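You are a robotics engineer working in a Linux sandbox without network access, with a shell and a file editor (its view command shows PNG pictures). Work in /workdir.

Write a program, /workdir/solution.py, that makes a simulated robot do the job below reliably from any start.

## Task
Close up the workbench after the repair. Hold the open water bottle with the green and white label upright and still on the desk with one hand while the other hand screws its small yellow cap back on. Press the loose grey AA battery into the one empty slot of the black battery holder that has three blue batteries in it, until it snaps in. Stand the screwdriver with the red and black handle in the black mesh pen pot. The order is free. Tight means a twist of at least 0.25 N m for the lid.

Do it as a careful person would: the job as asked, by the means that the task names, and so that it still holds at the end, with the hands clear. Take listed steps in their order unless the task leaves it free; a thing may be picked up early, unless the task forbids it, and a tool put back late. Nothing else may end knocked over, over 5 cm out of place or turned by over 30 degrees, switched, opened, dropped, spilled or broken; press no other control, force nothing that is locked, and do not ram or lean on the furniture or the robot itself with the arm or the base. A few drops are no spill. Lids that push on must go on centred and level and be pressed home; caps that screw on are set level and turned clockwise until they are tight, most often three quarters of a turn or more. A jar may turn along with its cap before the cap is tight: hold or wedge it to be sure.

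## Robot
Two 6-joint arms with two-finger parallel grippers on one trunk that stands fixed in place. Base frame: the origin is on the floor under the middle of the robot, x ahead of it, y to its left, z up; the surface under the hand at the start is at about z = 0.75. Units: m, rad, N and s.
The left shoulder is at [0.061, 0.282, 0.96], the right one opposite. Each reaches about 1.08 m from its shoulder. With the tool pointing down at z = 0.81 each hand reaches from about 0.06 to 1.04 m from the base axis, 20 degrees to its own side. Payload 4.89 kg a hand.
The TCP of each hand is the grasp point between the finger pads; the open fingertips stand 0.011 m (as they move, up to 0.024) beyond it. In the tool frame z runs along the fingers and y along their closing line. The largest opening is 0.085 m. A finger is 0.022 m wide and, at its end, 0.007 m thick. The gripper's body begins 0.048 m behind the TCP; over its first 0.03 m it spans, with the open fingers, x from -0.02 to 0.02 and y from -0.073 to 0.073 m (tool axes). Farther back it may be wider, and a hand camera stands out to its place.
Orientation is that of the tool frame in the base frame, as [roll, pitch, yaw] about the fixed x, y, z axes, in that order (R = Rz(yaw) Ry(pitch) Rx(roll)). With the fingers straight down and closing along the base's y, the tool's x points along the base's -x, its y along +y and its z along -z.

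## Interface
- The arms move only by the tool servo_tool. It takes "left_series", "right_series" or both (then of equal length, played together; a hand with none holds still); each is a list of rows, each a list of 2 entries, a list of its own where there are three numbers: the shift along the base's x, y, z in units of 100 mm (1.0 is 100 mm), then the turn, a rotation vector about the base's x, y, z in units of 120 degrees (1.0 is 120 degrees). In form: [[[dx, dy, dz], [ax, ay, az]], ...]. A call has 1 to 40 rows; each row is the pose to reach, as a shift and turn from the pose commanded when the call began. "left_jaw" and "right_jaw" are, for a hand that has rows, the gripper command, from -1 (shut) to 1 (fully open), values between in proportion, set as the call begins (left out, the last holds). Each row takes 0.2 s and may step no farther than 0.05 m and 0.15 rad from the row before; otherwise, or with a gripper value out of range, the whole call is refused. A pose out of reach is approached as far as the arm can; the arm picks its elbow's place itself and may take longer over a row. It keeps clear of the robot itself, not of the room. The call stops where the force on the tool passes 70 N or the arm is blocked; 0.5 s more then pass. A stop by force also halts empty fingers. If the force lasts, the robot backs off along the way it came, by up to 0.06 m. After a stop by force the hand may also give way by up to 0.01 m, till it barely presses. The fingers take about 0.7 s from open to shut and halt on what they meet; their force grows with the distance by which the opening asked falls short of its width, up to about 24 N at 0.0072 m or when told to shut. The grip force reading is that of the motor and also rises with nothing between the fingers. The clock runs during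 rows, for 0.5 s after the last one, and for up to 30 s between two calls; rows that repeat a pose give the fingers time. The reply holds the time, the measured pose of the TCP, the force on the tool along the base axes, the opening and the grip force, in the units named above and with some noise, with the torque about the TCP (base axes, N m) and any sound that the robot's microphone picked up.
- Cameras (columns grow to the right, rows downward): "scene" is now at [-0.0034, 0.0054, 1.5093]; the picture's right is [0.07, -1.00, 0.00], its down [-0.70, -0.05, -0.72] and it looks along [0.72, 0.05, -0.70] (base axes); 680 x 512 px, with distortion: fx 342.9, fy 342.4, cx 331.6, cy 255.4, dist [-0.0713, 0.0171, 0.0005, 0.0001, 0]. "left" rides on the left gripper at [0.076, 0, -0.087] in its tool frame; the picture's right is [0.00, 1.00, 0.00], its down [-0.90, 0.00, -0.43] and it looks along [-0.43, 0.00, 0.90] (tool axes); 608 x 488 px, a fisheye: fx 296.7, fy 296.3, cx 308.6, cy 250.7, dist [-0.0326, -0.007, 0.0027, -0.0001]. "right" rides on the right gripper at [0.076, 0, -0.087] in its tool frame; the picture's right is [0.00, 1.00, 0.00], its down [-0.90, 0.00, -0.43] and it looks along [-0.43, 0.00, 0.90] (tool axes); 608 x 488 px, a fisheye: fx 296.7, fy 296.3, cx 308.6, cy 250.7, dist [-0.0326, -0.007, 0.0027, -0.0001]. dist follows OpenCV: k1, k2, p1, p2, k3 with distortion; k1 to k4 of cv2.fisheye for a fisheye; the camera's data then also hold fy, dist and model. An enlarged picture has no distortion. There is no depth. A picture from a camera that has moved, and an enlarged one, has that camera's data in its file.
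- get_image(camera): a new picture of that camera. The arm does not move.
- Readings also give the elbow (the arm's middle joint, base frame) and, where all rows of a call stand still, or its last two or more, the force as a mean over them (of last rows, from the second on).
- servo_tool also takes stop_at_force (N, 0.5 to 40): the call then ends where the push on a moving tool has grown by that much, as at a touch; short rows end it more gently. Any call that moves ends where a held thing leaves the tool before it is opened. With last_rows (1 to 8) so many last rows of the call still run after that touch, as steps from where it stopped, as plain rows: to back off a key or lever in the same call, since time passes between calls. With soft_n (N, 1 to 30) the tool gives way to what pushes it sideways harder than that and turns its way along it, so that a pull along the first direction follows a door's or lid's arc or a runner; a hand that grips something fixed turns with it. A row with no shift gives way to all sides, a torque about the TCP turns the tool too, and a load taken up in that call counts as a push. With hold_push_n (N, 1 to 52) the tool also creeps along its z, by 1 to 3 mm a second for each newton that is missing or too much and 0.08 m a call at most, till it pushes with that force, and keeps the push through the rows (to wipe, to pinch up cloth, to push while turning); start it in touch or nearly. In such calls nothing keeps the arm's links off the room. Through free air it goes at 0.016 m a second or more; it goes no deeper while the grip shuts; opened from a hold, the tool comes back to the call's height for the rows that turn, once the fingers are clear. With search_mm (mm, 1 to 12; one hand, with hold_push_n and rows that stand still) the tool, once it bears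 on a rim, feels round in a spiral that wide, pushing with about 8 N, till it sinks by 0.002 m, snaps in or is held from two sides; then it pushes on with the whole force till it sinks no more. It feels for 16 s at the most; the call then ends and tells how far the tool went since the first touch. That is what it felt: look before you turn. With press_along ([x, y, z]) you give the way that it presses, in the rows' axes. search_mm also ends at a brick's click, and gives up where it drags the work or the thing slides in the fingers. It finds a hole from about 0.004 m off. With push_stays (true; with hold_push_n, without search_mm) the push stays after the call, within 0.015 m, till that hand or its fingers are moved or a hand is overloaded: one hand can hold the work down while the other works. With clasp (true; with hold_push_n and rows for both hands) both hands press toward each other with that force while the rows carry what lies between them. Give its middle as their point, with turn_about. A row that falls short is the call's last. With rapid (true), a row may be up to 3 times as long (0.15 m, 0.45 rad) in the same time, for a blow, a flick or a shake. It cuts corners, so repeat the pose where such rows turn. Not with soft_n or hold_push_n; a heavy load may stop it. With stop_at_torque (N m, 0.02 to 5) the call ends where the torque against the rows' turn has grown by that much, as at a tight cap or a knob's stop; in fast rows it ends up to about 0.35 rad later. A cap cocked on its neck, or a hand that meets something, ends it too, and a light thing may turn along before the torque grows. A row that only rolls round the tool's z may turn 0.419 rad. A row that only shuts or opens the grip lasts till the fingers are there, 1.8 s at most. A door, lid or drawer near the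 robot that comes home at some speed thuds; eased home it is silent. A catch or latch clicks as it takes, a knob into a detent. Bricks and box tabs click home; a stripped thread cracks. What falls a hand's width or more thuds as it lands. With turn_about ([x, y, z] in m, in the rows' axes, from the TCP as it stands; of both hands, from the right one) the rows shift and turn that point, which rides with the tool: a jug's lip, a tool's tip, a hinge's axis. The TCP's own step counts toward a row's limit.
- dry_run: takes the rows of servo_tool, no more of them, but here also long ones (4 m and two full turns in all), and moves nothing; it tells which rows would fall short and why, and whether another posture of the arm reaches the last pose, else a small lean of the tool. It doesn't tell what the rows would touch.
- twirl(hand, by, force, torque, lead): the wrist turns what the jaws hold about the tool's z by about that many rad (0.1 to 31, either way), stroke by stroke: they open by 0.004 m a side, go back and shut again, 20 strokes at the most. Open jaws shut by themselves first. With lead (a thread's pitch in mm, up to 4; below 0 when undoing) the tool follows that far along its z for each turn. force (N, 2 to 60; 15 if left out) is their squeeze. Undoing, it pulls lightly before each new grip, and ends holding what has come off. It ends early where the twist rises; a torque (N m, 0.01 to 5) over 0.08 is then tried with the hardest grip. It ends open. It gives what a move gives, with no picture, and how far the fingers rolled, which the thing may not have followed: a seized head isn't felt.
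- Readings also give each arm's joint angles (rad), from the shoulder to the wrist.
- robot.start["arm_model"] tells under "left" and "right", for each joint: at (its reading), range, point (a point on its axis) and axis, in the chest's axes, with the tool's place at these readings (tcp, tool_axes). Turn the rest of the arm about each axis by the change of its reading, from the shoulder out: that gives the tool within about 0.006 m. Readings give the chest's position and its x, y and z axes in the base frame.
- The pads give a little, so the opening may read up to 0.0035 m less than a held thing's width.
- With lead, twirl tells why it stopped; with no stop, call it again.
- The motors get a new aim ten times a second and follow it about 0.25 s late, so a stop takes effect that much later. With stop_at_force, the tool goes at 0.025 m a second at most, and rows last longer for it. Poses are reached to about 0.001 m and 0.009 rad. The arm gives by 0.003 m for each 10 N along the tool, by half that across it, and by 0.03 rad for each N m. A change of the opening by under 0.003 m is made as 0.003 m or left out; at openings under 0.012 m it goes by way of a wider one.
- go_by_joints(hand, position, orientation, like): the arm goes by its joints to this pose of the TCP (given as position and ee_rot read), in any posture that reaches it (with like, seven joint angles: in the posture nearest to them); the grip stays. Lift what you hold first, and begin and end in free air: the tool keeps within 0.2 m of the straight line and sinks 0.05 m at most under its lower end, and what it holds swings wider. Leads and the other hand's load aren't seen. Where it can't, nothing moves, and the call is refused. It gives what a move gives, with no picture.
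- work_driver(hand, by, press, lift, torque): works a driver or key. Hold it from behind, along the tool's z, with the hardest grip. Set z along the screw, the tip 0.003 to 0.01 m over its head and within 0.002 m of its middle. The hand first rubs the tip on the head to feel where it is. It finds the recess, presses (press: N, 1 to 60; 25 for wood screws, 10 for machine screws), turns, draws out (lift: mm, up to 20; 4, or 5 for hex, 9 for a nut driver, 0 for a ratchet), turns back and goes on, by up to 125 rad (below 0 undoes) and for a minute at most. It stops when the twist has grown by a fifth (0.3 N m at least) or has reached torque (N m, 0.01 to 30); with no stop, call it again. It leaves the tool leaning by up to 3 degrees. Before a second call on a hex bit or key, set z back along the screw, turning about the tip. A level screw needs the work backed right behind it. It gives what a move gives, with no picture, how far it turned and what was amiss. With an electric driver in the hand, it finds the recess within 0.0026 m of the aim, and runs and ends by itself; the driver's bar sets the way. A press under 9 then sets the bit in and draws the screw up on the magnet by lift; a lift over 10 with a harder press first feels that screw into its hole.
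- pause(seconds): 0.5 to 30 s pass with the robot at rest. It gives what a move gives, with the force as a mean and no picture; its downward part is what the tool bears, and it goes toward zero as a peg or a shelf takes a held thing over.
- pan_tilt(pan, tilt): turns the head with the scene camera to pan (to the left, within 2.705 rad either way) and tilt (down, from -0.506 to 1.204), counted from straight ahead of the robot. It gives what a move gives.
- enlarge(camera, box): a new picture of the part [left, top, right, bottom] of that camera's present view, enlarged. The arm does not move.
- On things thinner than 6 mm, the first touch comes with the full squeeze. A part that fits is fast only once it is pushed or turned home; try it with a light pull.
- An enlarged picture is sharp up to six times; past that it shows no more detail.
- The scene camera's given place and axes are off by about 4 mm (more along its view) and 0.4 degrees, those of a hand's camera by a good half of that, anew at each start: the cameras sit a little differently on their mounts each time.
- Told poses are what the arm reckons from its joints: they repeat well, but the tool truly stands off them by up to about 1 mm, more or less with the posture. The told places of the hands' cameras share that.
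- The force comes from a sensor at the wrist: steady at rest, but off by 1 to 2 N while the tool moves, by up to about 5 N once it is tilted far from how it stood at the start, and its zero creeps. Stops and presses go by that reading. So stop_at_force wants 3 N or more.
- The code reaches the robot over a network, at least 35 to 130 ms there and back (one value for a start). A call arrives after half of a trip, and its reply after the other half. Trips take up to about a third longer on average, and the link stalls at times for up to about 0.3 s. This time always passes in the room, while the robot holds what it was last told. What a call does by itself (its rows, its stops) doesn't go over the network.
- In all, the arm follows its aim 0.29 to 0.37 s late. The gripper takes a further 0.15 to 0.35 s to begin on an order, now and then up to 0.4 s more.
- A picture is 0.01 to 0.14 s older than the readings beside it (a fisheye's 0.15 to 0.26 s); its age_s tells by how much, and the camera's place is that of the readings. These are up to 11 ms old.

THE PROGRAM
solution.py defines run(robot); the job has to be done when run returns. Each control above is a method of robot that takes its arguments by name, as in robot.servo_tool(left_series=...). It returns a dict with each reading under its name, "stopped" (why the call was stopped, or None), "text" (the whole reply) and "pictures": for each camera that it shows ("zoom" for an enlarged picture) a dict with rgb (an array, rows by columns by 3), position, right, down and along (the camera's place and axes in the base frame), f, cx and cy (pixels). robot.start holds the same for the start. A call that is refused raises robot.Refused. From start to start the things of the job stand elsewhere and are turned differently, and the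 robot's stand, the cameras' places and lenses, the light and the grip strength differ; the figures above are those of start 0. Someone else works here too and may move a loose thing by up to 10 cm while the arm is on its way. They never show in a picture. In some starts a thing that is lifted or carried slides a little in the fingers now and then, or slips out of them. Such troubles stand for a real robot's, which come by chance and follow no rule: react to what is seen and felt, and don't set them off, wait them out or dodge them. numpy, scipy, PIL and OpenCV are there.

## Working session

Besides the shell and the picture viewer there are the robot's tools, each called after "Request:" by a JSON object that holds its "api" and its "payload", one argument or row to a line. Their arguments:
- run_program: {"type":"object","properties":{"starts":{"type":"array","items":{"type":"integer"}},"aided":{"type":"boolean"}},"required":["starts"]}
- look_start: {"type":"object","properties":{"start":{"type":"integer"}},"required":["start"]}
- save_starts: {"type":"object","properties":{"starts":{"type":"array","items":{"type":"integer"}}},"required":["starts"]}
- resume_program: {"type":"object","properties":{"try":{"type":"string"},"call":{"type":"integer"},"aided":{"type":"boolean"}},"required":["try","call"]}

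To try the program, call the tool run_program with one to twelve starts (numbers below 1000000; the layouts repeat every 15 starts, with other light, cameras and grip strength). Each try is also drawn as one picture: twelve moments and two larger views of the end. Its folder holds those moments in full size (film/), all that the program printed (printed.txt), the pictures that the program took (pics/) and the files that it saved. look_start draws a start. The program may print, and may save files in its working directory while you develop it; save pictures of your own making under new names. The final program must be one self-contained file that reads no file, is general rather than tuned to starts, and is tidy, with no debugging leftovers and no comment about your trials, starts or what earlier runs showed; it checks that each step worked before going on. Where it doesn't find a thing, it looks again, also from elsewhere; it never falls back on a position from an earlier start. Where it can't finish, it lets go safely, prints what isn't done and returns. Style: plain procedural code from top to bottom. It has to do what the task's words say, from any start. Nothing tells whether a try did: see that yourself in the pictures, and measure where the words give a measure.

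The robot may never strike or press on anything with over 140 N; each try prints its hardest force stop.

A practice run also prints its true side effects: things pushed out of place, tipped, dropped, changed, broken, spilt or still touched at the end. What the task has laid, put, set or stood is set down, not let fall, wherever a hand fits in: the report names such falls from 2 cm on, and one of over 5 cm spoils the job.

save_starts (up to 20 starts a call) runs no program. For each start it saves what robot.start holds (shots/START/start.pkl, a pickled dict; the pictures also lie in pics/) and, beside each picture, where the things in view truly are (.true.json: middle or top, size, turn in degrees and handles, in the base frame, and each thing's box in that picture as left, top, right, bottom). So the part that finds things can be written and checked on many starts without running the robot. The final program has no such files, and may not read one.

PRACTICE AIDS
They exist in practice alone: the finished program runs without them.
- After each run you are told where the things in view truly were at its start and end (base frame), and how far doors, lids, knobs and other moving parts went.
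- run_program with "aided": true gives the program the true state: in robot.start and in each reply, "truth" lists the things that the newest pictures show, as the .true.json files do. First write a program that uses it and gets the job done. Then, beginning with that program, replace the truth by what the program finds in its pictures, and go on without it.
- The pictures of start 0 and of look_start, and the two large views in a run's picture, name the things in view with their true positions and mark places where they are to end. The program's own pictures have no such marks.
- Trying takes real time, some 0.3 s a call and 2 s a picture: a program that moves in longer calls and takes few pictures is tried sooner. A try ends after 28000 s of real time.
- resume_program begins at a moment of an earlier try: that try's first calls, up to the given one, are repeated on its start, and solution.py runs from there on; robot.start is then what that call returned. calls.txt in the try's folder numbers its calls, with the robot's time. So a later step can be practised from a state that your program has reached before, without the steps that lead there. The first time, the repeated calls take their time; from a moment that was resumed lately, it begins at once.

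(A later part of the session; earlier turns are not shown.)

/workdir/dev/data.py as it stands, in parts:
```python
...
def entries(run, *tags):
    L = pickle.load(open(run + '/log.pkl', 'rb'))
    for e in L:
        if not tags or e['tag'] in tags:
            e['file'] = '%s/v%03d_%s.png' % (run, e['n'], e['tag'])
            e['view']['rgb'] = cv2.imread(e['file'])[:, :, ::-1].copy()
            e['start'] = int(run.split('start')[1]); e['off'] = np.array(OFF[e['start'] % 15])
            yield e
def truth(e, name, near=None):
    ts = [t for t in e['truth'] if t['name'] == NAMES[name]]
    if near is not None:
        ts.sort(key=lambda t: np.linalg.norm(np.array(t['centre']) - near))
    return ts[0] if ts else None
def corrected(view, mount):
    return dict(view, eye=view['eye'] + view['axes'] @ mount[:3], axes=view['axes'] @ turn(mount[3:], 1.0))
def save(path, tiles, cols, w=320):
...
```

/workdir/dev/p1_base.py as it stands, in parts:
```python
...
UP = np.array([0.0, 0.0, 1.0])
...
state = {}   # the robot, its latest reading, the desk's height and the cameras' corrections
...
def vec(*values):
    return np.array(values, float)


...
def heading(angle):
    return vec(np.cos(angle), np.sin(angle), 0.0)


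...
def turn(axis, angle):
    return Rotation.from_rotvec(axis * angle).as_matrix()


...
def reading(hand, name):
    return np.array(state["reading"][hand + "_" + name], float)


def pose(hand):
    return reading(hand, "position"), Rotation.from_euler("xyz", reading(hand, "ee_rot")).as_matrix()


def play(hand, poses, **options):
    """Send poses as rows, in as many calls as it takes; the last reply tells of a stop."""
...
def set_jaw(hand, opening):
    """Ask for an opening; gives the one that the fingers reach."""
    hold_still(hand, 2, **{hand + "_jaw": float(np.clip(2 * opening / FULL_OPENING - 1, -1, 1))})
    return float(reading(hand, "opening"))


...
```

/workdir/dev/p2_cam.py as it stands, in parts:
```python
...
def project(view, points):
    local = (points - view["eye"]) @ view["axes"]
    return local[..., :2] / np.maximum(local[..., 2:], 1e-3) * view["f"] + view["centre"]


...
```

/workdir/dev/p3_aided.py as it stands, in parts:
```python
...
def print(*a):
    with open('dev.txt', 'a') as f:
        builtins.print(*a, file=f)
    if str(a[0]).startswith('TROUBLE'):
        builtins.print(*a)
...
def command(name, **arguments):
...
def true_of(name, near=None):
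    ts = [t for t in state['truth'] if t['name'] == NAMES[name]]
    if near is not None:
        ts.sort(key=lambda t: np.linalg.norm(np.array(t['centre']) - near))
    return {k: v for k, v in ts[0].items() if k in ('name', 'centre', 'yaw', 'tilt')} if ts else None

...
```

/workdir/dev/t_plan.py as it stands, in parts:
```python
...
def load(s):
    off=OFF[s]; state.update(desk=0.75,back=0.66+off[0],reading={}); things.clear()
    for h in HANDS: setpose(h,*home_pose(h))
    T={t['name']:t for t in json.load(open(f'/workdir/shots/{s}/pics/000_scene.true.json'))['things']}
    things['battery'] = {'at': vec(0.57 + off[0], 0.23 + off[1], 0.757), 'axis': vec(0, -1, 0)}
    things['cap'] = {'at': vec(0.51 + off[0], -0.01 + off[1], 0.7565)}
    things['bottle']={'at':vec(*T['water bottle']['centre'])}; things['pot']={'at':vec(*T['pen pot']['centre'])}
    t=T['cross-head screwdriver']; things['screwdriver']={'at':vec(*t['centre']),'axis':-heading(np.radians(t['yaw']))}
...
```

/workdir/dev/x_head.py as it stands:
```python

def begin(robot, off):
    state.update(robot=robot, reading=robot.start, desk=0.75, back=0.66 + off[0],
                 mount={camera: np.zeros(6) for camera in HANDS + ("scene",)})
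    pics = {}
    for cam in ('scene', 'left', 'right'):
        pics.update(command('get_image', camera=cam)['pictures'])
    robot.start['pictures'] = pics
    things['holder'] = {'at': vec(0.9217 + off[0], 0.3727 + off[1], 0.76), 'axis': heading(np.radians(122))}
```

View /tmp/m1.png

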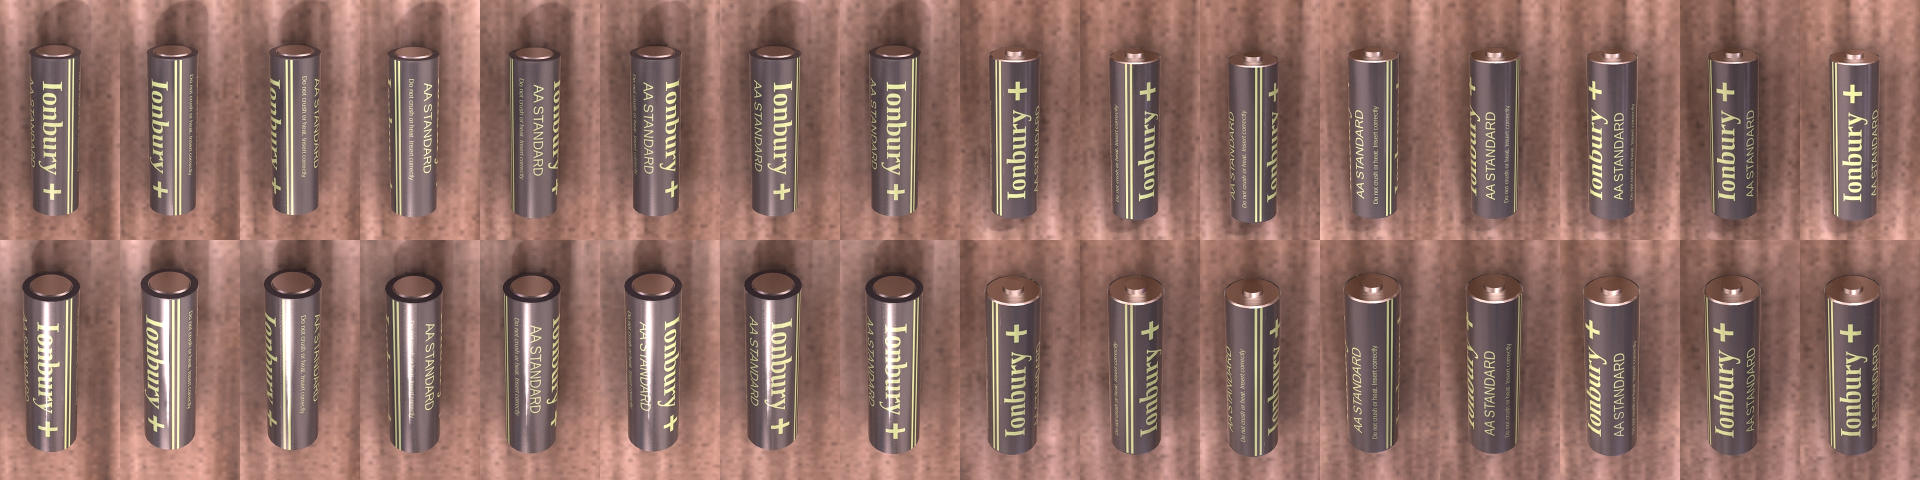

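```bash
cd /workdir && cat > /tmp/col.py <<'E'
exec(open('/workdir/dev/data.py').read())
M = pickle.load(open('/tmp/mounts.pkl','rb'))
tiles=[]
def chroma(rgb):
    l = np.log(cv2.GaussianBlur(rgb.astype(np.float32), (0,0), 1.2) + 6)
    return l[...,0]-l[...,1], l[...,2]-l[...,1], l[...,1]
for run, ns in (('007_start0',(29,27,14,21,37,39)), ('007_start7',(29,27,19,22,1,0)), ('007_start9',(29,31,20,33,42,2))):
    for e in entries('/workdir/runs/'+run):
        if e['n'] in ns:
            a,b,g = chroma(e['view']['rgb'])
            tiles.append((ns.index(e['n']) + 6*(len(tiles)//6), e['view']['rgb'], np.dstack([0.5+(a-0.15)*2, 0.5-(a+b-0.1)*1.5, 0.5+b*2])))
tiles.sort(key=lambda t:t[0])
save('/tmp/m1.png', [t[2] for t in tiles], 6, 300)
E
python /tmp/col.py
python - <<'E'
import pickle
for s in (1,7,8):
    L=pickle.load(open('/workdir/runs/007_start%d/log.pkl'%s,'rb'))
    print(s, [(e['tag'][:9], [t['yaw'] for t in e['truth'] if t['name']=='water bottle']) for e in L[13:27] if any(t['name']=='water bottle' for t in e['truth'])])
E
grep -E "^hold |plan hold|rolled" runs/007_start{1,7}/dev.txt | cut -c1-170
```

```text
1 [('wide_bott', [-25.0]), ('near_bott', [-25.0]), ('wide_cap', [-25.0]), ('near_cap', [-25.0]), ('held_cap', [-25.0]), ('wide_bott', [-25.0]), ('near_bott', [-25.0]), ('near_bott', [-26.0]), ('held_cap', [-26.0]), ('held_cap', [-26.0]), ('seated', [-26.0]), ('seated_he', [-26.0]), ('capped', [-34.0]), ('wide_hold', [-34.0])]
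7 [('wide_bott', [107.0]), ('near_bott', [107.0]), ('wide_cap', [107.0]), ('near_cap', [107.0]), ('held_cap', [107.0]), ('wide_bott', [107.0]), ('near_bott', [107.0]), ('near_bott', [107.0]), ('held_cap', [107.0]), ('held_cap', [107.0]), ('seated', [107.0]), ('seated_he', [107.0]), ('capped', [96.0]), ('wide_hold', [96.0])]
8 [('wide_bott', [179.0]), ('near_bott', [179.0]), ('wide_cap', [179.0]), ('near_cap', [179.0]), ('held_cap', [179.0]), ('wide_bott', [179.0]), ('near_bott', [179.0]), ('near_bott', [179.0]), ('held_cap', [179.0]), ('held_cap', [179.0]), ('seated', [179.0]), ('seated_he', [179.0]), ('capped', [177.0]), ('wide_hold', [177.0])]
runs/007_start1/dev.txt:hold plans {'left': np.float64(0.027643457603682156), 'right': np.float64(0.026907014337543816)}
runs/007_start1/dev.txt:plan hold left room 0.030 tool z [ 0.6  -0.72 -0.36] x [-0.23  0.27 -0.93] [ 0.61  0.86  2.1   4.14  1.33 -0.09]
runs/007_start1/dev.txt:hold 0.0608 22.1
runs/007_start1/dev.txt:   t=163.7 twirl ['fingers rolled: 4.398', 'strokes: 4', 'stopped: the twist at the wrist rose to the torque asked for']
runs/007_start1/dev.txt:{'stopped': 'the twist at the wrist rose to the torque asked for', 'time_s': 163.7, 'head pan, tilt': [-0.225, 0.801], 'fingers rolled': 4.398, 's
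runs/007_start7/dev.txt:hold plans {'left': np.float64(0.025311548819866306), 'right': np.float64(0.026375041269022386)}
runs/007_start7/dev.txt:plan hold left room 0.030 tool z [-0.16 -0.92 -0.36] x [ 0.06  0.35 -0.93] [-0.45  0.05  2.65  1.71  0.71 -2.68]
runs/007_start7/dev.txt:hold 0.0612 21.1
runs/007_start7/dev.txt:   t=186.6 twirl ['fingers rolled: 4.311', 'strokes: 4', 'stopped: the twist at the wrist rose to the torque asked for']
runs/007_start7/dev.txt:{'stopped': 'the twist at the wrist rose to the torque asked for', 'time_s': 186.6, 'head pan, tilt': [0.541, 0.967], 'fingers rolled': 4.311, 'st
```

View /tmp/m1.png

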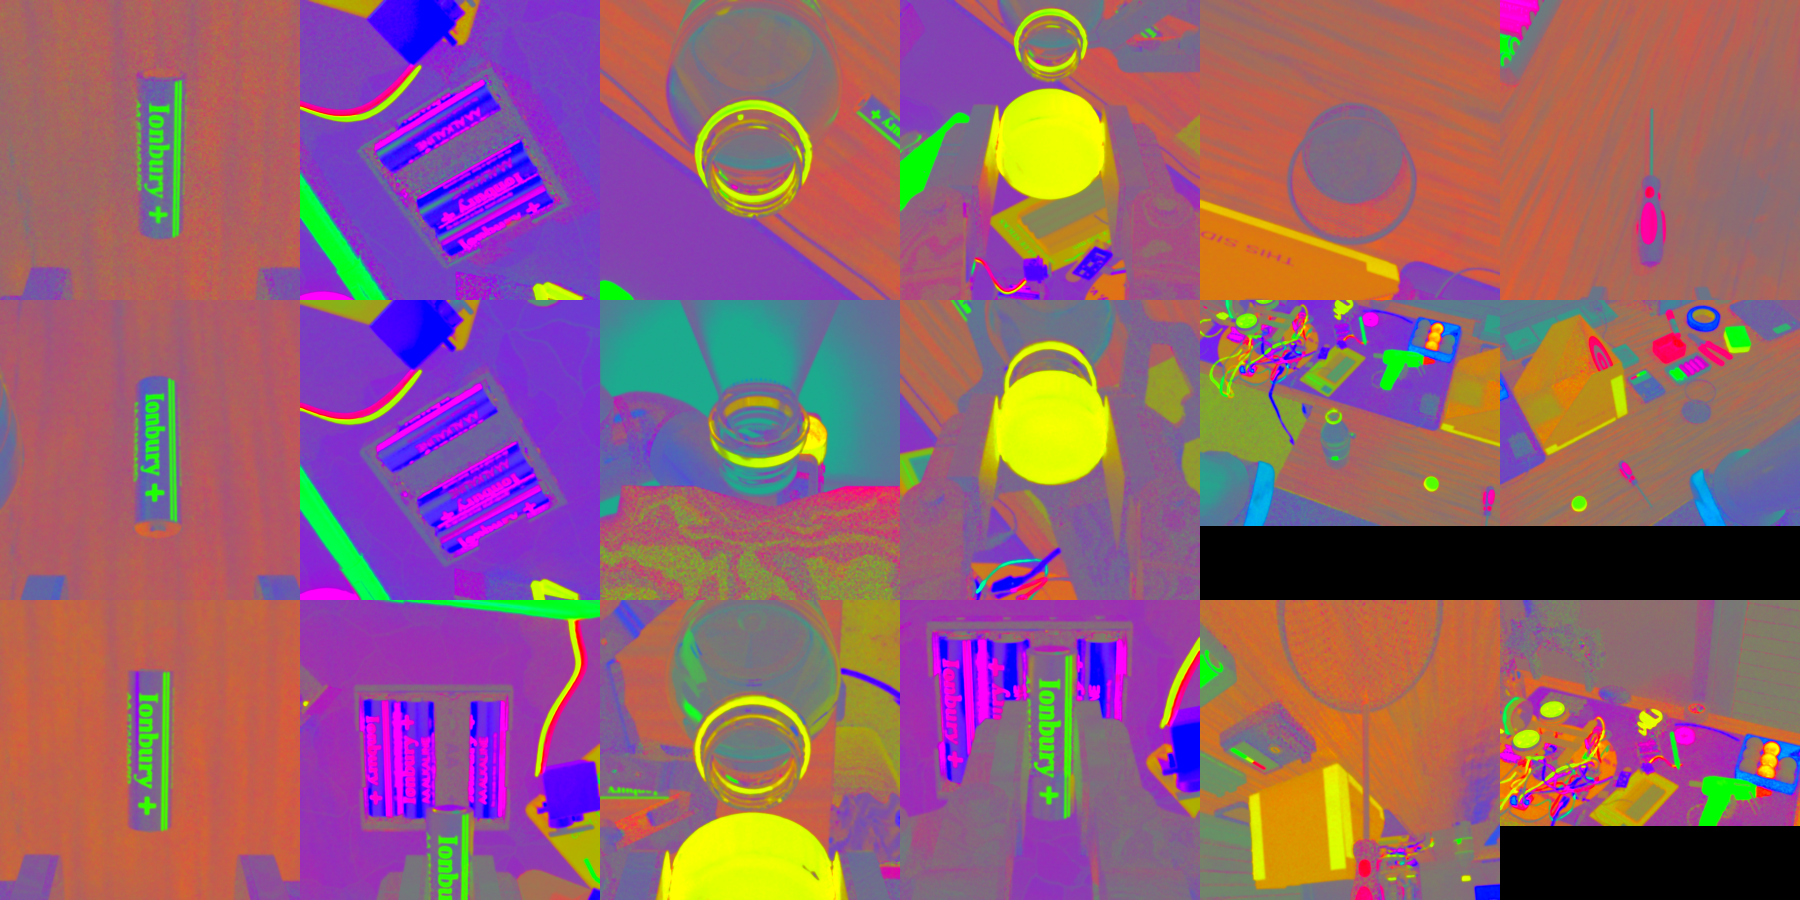

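```bash
cd /workdir && grep -n twirl runs/007_start7/calls.txt runs/007_start1/calls.txt; cat > /tmp/x.py <<'E'

def run(robot):
    begin(robot, (-0.2, -0.05))
    hand, steady = 'right', 'left'
    def tell(tag):
        command('get_image', camera=hand)
        builtins.print(tag, true_of('cap')['yaw'], true_of('cap')['centre'], true_of('bottle')['yaw'], true_of('bottle')['centre'], true_of('bottle')['tilt'], 't', state['reading']['time_s'], reading(steady, 'grip_force'), reading(steady, 'opening'))
    tell('before')
    reply = command("twirl", hand=hand, by=7.0, force=12, torque=0.08, lead=3.0)
    builtins.print(reply['stopped'], reply['fingers rolled'], reply['strokes'])
    tell('twirled')
    rest = reading(hand, "torque"), reading(steady, "torque")
    set_jaw(hand, 0.0)
    p, frame = pose(hand)
    out = []
    for _ in range(40):
        here, facing = pose(hand)
        play(hand, [(here, turn(UP, -0.012) @ facing)] * 3)
        out.append('%.2f/%.2f/%.3f' % ((reading(hand, "torque") - rest[0])[2], (reading(steady, "torque") - rest[1])[2], Rotation.from_matrix(pose(hand)[1] @ frame.T).as_rotvec()[2]))
        if reading(hand, "torque")[2] - rest[0][2] > 0.33:
            break
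    builtins.print(out)
    tell('tight')
E
cat dev/p1_base.py dev/p2_cam.py dev/p3_aided.py dev/p4_jobs.py dev/x_head.py /tmp/x.py > solution.py
```

```text
runs/007_start7/calls.txt:77:77 186.6 s twirl
runs/007_start1/calls.txt:72:72 163.7 s twirl
```

Request:
{"api": "resume_program", "payload": {
  "try": "007_start7",
  "call": 76,
  "aided": true
}}

```text
start 7: the program ran to its end; ended at 206 s after 22 calls; force stops 0; side effects: bottle is still touched; bottle/cap is still touched; picture: runs/014_start7/film.png
truly, at the start (base frame, m): water bottle middle [0.297, 0.179, 0.856], turned 107.0 degrees; spare holder's second slot middle [0.722, 0.322, 0.76], turned 122.0 degrees; cross-head screwdriver middle [0.28, -0.195, 0.759], turned 0.0 degrees; pen pot middle [0.369, -0.453, 0.799], turned 145.0 degrees; jumper wire middle [0.515, 0.441, 0.83]; jumper wire middle [0.507, 0.457, 0.833]; hot glue stick middle [0.568, 0.261, 0.763], turned -16.0 degrees; hot glue stick middle [0.571, 0.273, 0.763], turned -16.0 degrees; near flywheel middle [0.526, 0.524, 0.9], turned to -0.0 degrees (shut 0.0, open 360.0); hot glue stick middle [0.574, 0.285, 0.763], turned -16.0 degrees; jumper wire middle [0.546, 0.339, 0.762]; opened glue stick pack middle [0.575, 0.299, 0.76], turned -106.0 degrees; adapter cord middle [0.455, 0.184, 0.752]; jumper wire middle [0.502, 0.358, 0.755]; far flywheel middle [0.631, 0.524, 0.902], turned to -0.0 degrees (shut 0.0, open 360.0); ultrasonic sensor middle [0.624, 0.355, 0.762], turned -170.0 degrees
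truly, at the end (base frame, m): water bottle middle [0.297, 0.179, 0.857], turned 105.0 degrees; cross-head screwdriver middle [0.28, -0.195, 0.759], turned 0.0 degrees; pen pot middle [0.369, -0.453, 0.799], turned 145.0 degrees; lid middle [0.297, 0.179, 0.96], turned 39.0 degrees; AA battery middle [0.37, 0.18, 0.757], turned -90.0 degrees; adapter cord middle [0.455, 0.184, 0.752]; barrel plug middle [0.482, 0.39, 0.758], turned -178.0 degrees; 9 volt adapter middle [0.522, -0.005, 0.776], turned -90.0 degrees; jumper wire middle [0.546, 0.339, 0.762]; hot glue stick middle [0.574, 0.285, 0.763], turned -16.0 degrees; opened glue stick pack middle [0.575, 0.299, 0.76], turned -106.0 degrees; usb cable middle [0.404, 0.399, 0.63]; jumper wire middle [0.515, 0.441, 0.83]; usb plug middle [0.503, 0.441, 0.767], turned -90.0 degrees; jumper wire middle [0.507, 0.457, 0.833]; craft stick offcut middle [0.564, 0.376, 0.754], turned -76.0 degrees
truly, parts that move: near flywheel turns from 0 (shut) to 360 (open) degrees: -0 at the start, -0 to -0 on the way, -0 at the end; far flywheel turns from 0 (shut) to 360 (open) degrees: -0 at the start, -0 to -0 on the way, -0 at the end; launcher turret turns from 0 (shut) to 30 (open) degrees: 0 at the start, 0 to 0 on the way, 0 at the end; test button slides from 0 (shut) to 2 (open) mm: -0 at the start, -0 to -0 on the way, -0 at the end
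before -61.0 [0.297, 0.179, 0.963] 107.0 [0.297, 0.179, 0.857] 0 t 157.3 21.4 0.0612
the twist at the wrist rose to the torque asked for 4.311 4
twirled 45.0 [0.297, 0.179, 0.96] 106.0 [0.297, 0.179, 0.856] 0 t 185.8 20.6 0.0612
['0.11/-0.09/-0.005', '0.23/-0.27/-0.016', '0.26/-0.22/-0.026', '0.27/-0.23/-0.034', '0.25/-0.23/-0.045', '0.23/-0.19/-0.061', '0.31/-0.27/-0.070', '0.32/-0.29/-0.084', '0.31/-0.28/-0.092', '0.31/-0.32/-0.110', '0.33/-0.32/-0.116', '0.33/-0.32/-0.129', '0.32/-0.27/-0.141', '0.35/-0.29/-0.154']
tight 39.0 [0.297, 0.179, 0.96] 105.0 [0.297, 0.179, 0.857] 0 t 205.9 21.1 0.0612
```

```bash
cd /workdir && cat > /tmp/geo.py <<'E'
exec(open('/workdir/dev/data.py').read())
M = pickle.load(open('/tmp/mounts.pkl','rb'))
def rect(view, at, yaw, z, half, n=400, aspect=1):
    u, v = np.meshgrid(np.linspace(-half, half, n), np.linspace(half*aspect, -half*aspect, int(n*aspect)))
    P = vec(at[0], at[1], z) + u[...,None]*heading(yaw) + v[...,None]*heading(yaw+np.pi/2)
    px = project(view, P).astype(np.float32)
    im = cv2.remap(view['rgb'], px[...,0], px[...,1], cv2.INTER_LINEAR)
    im = np.clip(255*(im/255.)**0.6,0,255).astype(np.uint8)
    for k in np.arange(-10, 11):
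        x = int(round((k*0.01+half)/(2*half)*(n-1))); y=int(round((half*aspect-k*0.01)/(2*half)*(n-1)))
        cv2.line(im,(x,0),(x,12),(0,255,255) if k else (255,0,0)); cv2.line(im,(0,y),(12,y),(0,255,255) if k else (255,0,0))
    cv2.drawMarker(im,(n//2,int(n*aspect)//2),(0,255,255),cv2.MARKER_CROSS,14)
    return im
T=[]
for run in ('/workdir/runs/007_start0','/workdir/runs/007_start8'):
    for e in entries(run,'near_screwdriver','near_battery','near_holder'):
        v = corrected(e['view'], M[run, e['view']['camera']]); name=e['tag'][5:]
        near = {'battery': vec(0.57,0.23,0.757)+vec(*e['off'],0)}.get(name)
        t = truth(e, name, near)
        z, half = {'screwdriver':(0.762,0.08),'battery':(0.7644,0.04),'holder':(0.7692,0.05)}[name]
        T.append(rect(v, t['centre'], np.radians(t['yaw']), z, half, 460, 0.9))
save('/tmp/m1.png', T, 4, 460)
E
python /tmp/geo.py
```

```text
Traceback (most recent call last):
  File "/tmp/geo.py", line 17, in <module>
    v = corrected(e['view'], M[run, e['view']['camera']]); name=e['tag'][5:]
  File "<string>", line 20, in corrected
  File "<string>", line 64, in turn
  File "scipy/spatial/transform/_rotation.pyx", line 1280, in scipy.spatial.transform._rotation.Rotation.from_rotvec
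ValueError: Expected `rot_vec` to have shape (3,) or (N, 3), got (4,)
```

View /tmp/m1.png

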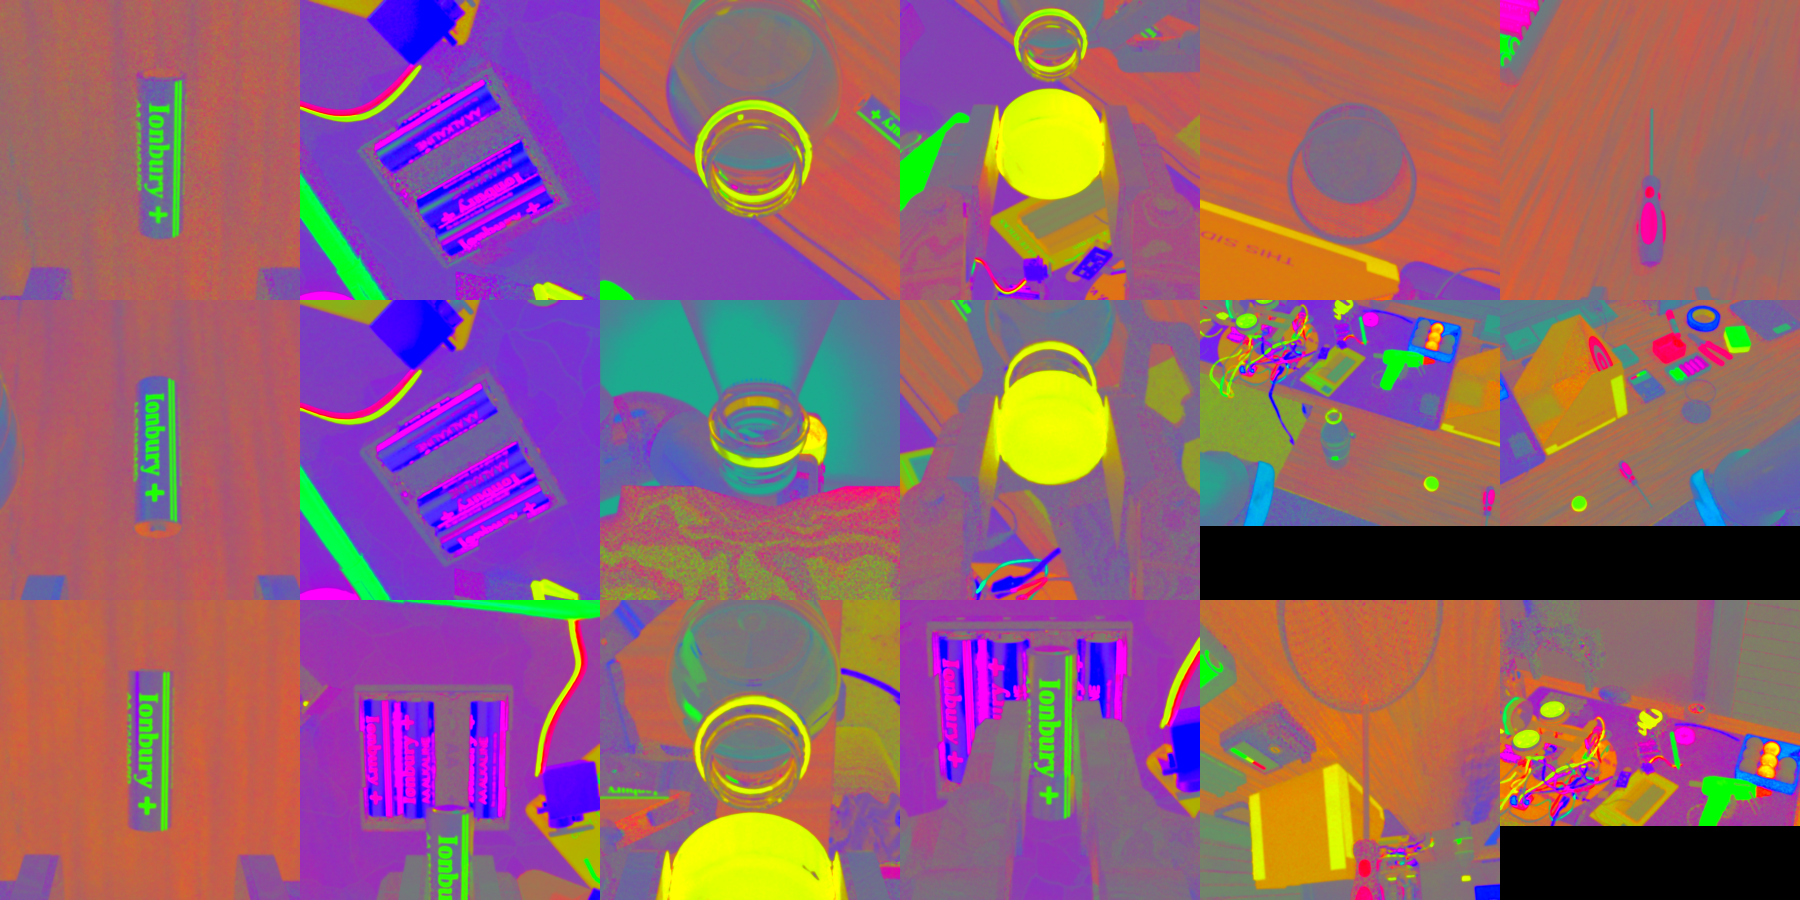

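```bash
cd /workdir && sed -i 's/turn(mount\[3:\], 1.0))$/turn(mount[3:6], 1.0))/' dev/data.py && python /tmp/geo.py && echo ok
```

```text
ok
```

View /tmp/m1.png

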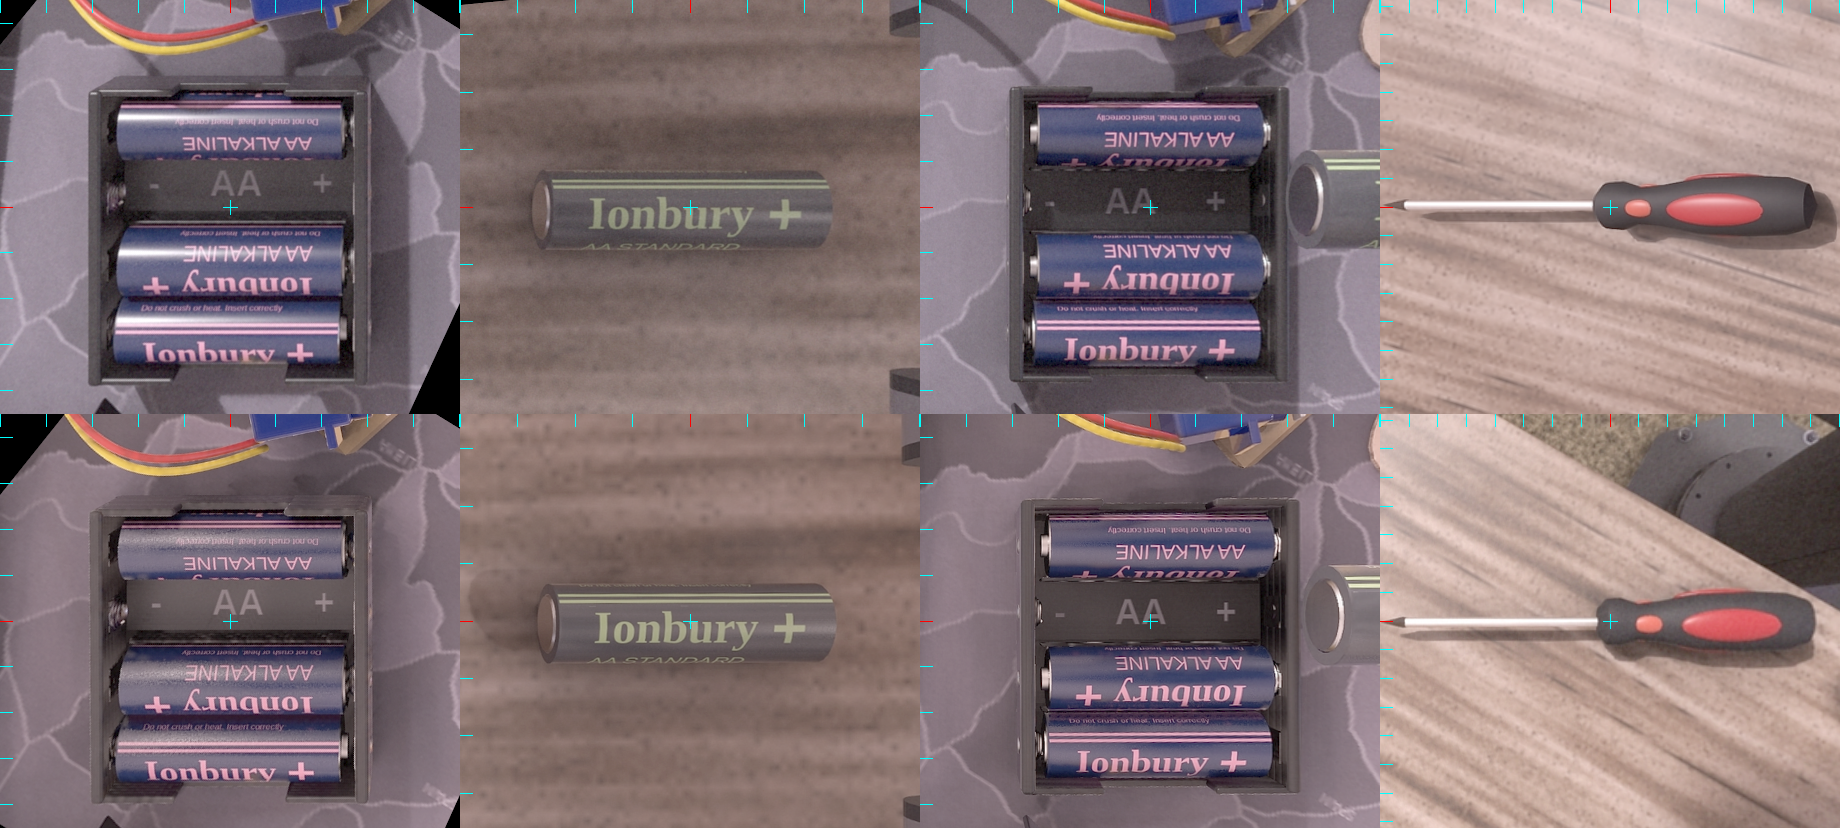

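```bash
cd /workdir && cat > /tmp/col.py <<'E'
exec(open('/workdir/dev/data.py').read())
M = pickle.load(open('/tmp/mounts.pkl','rb'))
def chroma(rgb):
    l = np.log(cv2.GaussianBlur(rgb.astype(np.float32), (0,0), 1.0) + 6)
    return np.dstack([l[...,0]-l[...,1], l[...,2]-l[...,1], l[...,1]])
def tint(rgb):
    c = chroma(rgb).reshape(-1,3)[::5]; c = c[(c[:,2]>np.log(45))&(c[:,2]<np.log(200))][:, :2]
    m = vec(0.26,-0.10)
    for _ in range(8):
        w = np.exp(-((c-m)**2).sum(1)/(2*0.05**2)); m = w@c/w.sum()
    return m, w.mean()
TT={}
for s in range(15):
    st = pickle.load(open('shots/%d/start.pkl'%s,'rb'))
    TT[s]={c: tint(st['pictures'][c]['rgb']) for c in ('scene','left','right')}
    print(s, ' '.join('%s %.2f %.2f (%.2f)'%(c[0],*m,w) for c,(m,w) in TT[s].items()))
S={}
def add(k, view, C, pts):
    px = np.round(project(view, pts)).astype(int); h, w = C.shape[:2]
    ok = (px[:,0]>=0)&(px[:,0]<w)&(px[:,1]>=0)&(px[:,1]<h)
    if ok.mean()>0.9: S.setdefault(k,[]).append(C[px[ok,1], px[ok,0]])
rng=np.random.default_rng(0)
def box(t,u0,u1,v0,v1,z):
    y=np.radians(t['yaw']); return vec(*t['centre'][:2],z)+rng.uniform(u0,u1,(300,1))/1000*heading(y)+rng.uniform(v0,v1,(300,1))/1000*heading(y+np.pi/2)
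def ring(t,r0,r1,z):
    a=rng.uniform(0,7,300); r=rng.uniform(r0,r1,300)/1000; return vec(*t['centre'][:2],z)+np.c_[r*np.cos(a),r*np.sin(a),0*a]
for run in sorted(glob.glob('/workdir/runs/007_*')):
    for e in entries(run,'near_screwdriver','near_battery','near_holder','near_cap','near_pot','near_bottle','held_cap'):
        cam=e['view']['camera']; v = corrected(e['view'], M[run, cam]); name=e['tag'][5:]
        C = chroma(v['rgb']); C[...,:2] -= TT[e['start']][cam][0]-vec(.26,-.1); C[...,2]-=np.median(C[...,2])
        t = truth(e, name, {'battery': vec(0.57,0.23,0.757)+vec(*e['off'],0)}.get(name))
        if t is None: continue
        if name=='screwdriver': add('red',v,C,box(t,26,46,-2.5,2.5,.769)); add('handle',v,C,box(t,58,66,-4,4,.768)); add('shaft',v,C,box(t,-60,-15,-.5,.5,.759)); add('wood',v,C,box(t,-60,60,20,30,.75))
        if name=='battery': add('cell',v,C,box(t,-22,22,-4,4,.764)); add('cellbare',v,C,box(t,-22,-18,-3,2,.764)); add('woodshade',v,C,box(t,-25,25,10,18,.75))
        if name=='holder': add('blue',v,C,box(t,-22,22,-18,-12,.769)); add('slot',v,C,box(t,-15,15,-2,2,.765)); add('mat',v,C,box(t,-45,-38,-25,10,.753))
        if name=='cap': add(e['tag'],v,C,ring(t,0,11,t['centre'][2]+.006))
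        if name=='pot': add('potbase',v,C,ring(t,0,30,.754)); add('potrim',v,C,ring(t,38.5,39.5,.847))
        if name=='bottle': add('ring',v,C,ring(t,14.2,15,.950))
for k,c in S.items():
    c=np.vstack(c); print('%-10s'%k, ' | '.join(' '.join('%5.2f'%x for x in np.percentile(c[:,i],[3,20,50,80,97])) for i in range(3)))
E
python /tmp/col.py
```

```text
0 s 0.24 -0.10 (0.19) l 0.21 -0.08 (0.25) r 0.24 -0.09 (0.37)
1 s 0.25 -0.13 (0.23) l 0.20 -0.09 (0.31) r 0.30 -0.13 (0.33)
2 s 0.21 -0.07 (0.34) l 0.28 -0.18 (0.31) r 0.30 -0.17 (0.39)
3 s 0.26 -0.16 (0.23) l 0.28 -0.12 (0.26) r 0.27 -0.07 (0.34)
4 s 0.17 -0.07 (0.21) l 0.22 -0.03 (0.25) r 0.22 -0.08 (0.34)
5 s 0.27 -0.05 (0.18) l 0.26 -0.09 (0.17) r 0.22 -0.03 (0.32)
6 s 0.18 -0.05 (0.33) l 0.21 -0.07 (0.28) r 0.27 -0.15 (0.31)
7 s 0.21 -0.07 (0.21) l 0.18 -0.04 (0.22) r 0.22 -0.06 (0.31)
8 s 0.24 -0.11 (0.22) l 0.24 -0.09 (0.22) r 0.23 -0.10 (0.41)
9 s 0.19 -0.05 (0.20) l 0.23 -0.10 (0.26) r 0.25 -0.13 (0.31)
10 s 0.21 -0.12 (0.25) l 0.26 -0.15 (0.26) r 0.25 -0.10 (0.35)
11 s 0.30 -0.16 (0.27) l 0.30 -0.16 (0.30) r 0.31 -0.13 (0.38)
12 s 0.25 -0.12 (0.22) l 0.25 -0.15 (0.29) r 0.21 -0.07 (0.39)
13 s 0.26 -0.09 (0.23) l 0.23 -0.05 (0.18) r 0.25 -0.10 (0.32)
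14 s 0.19 -0.05 (0.47) l 0.29 -0.18 (0.33) r 0.31 -0.17 (0.35)
ring        0.14  0.20  0.26  0.32  0.39 | -1.10 -0.70 -0.24 -0.06  0.03 | -0.60 -0.10  0.22  0.67  1.06
near_cap    0.07  0.13  0.23  0.26  0.28 | -1.25 -1.16 -0.99 -0.75 -0.63 |  0.51  0.52  0.54  0.55  0.60
held_cap    0.29  0.34  0.37  0.38  0.41 | -1.27 -1.00 -0.73 -0.59 -0.49 | -0.04  0.10  0.25  0.43  0.79
blue       -0.12  0.09  0.15  0.39  0.53 |  0.13  0.19  0.24  0.38  0.62 | -0.62 -0.25  0.02  0.30  0.70
slot        0.16  0.19  0.20  0.21  0.24 | -0.02  0.00  0.02  0.04  0.08 | -1.22 -0.76 -0.44 -0.31  0.19
mat         0.18  0.19  0.23  0.24  0.25 |  0.08  0.09  0.10  0.12  0.13 |  0.06  0.15  0.22  0.35  0.45
cell        0.02  0.06  0.14  0.17  0.19 | -0.31 -0.22  0.00  0.03  0.07 | -0.45 -0.28 -0.12  0.37  0.62
cellbare    0.13  0.14  0.16  0.17  0.19 |  0.02  0.03  0.04  0.06  0.08 | -0.48 -0.38 -0.30 -0.21 -0.14
woodshade   0.23  0.27  0.31  0.33  0.35 | -0.13 -0.11 -0.10 -0.08 -0.06 | -0.44 -0.33 -0.22 -0.07  0.05
potbase     0.14  0.15  0.17  0.18  0.20 | -0.03 -0.02 -0.01 -0.00  0.01 | -0.70 -0.48 -0.41 -0.30 -0.06
potrim      0.13  0.15  0.17  0.19  0.25 | -0.07 -0.02 -0.01  0.00  0.02 | -0.85 -0.55 -0.45 -0.26 -0.06
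red         0.59  0.91  1.15  1.26  1.36 |  0.02  0.03  0.05  0.07  0.10 | -0.88 -0.78 -0.66 -0.41  0.01
handle      0.12  0.13  0.15  0.16  0.18 |  0.01  0.03  0.04  0.06  0.08 | -1.17 -1.08 -1.02 -0.89 -0.79
shaft       0.03  0.04  0.06  0.11  0.17 | -0.03 -0.01 -0.01  0.00  0.02 |  0.24  0.46  0.62  0.67  0.71
wood        0.21  0.22  0.25  0.27  0.29 | -0.12 -0.10 -0.09 -0.07 -0.05 | -0.24 -0.05  0.08  0.16  0.25
```

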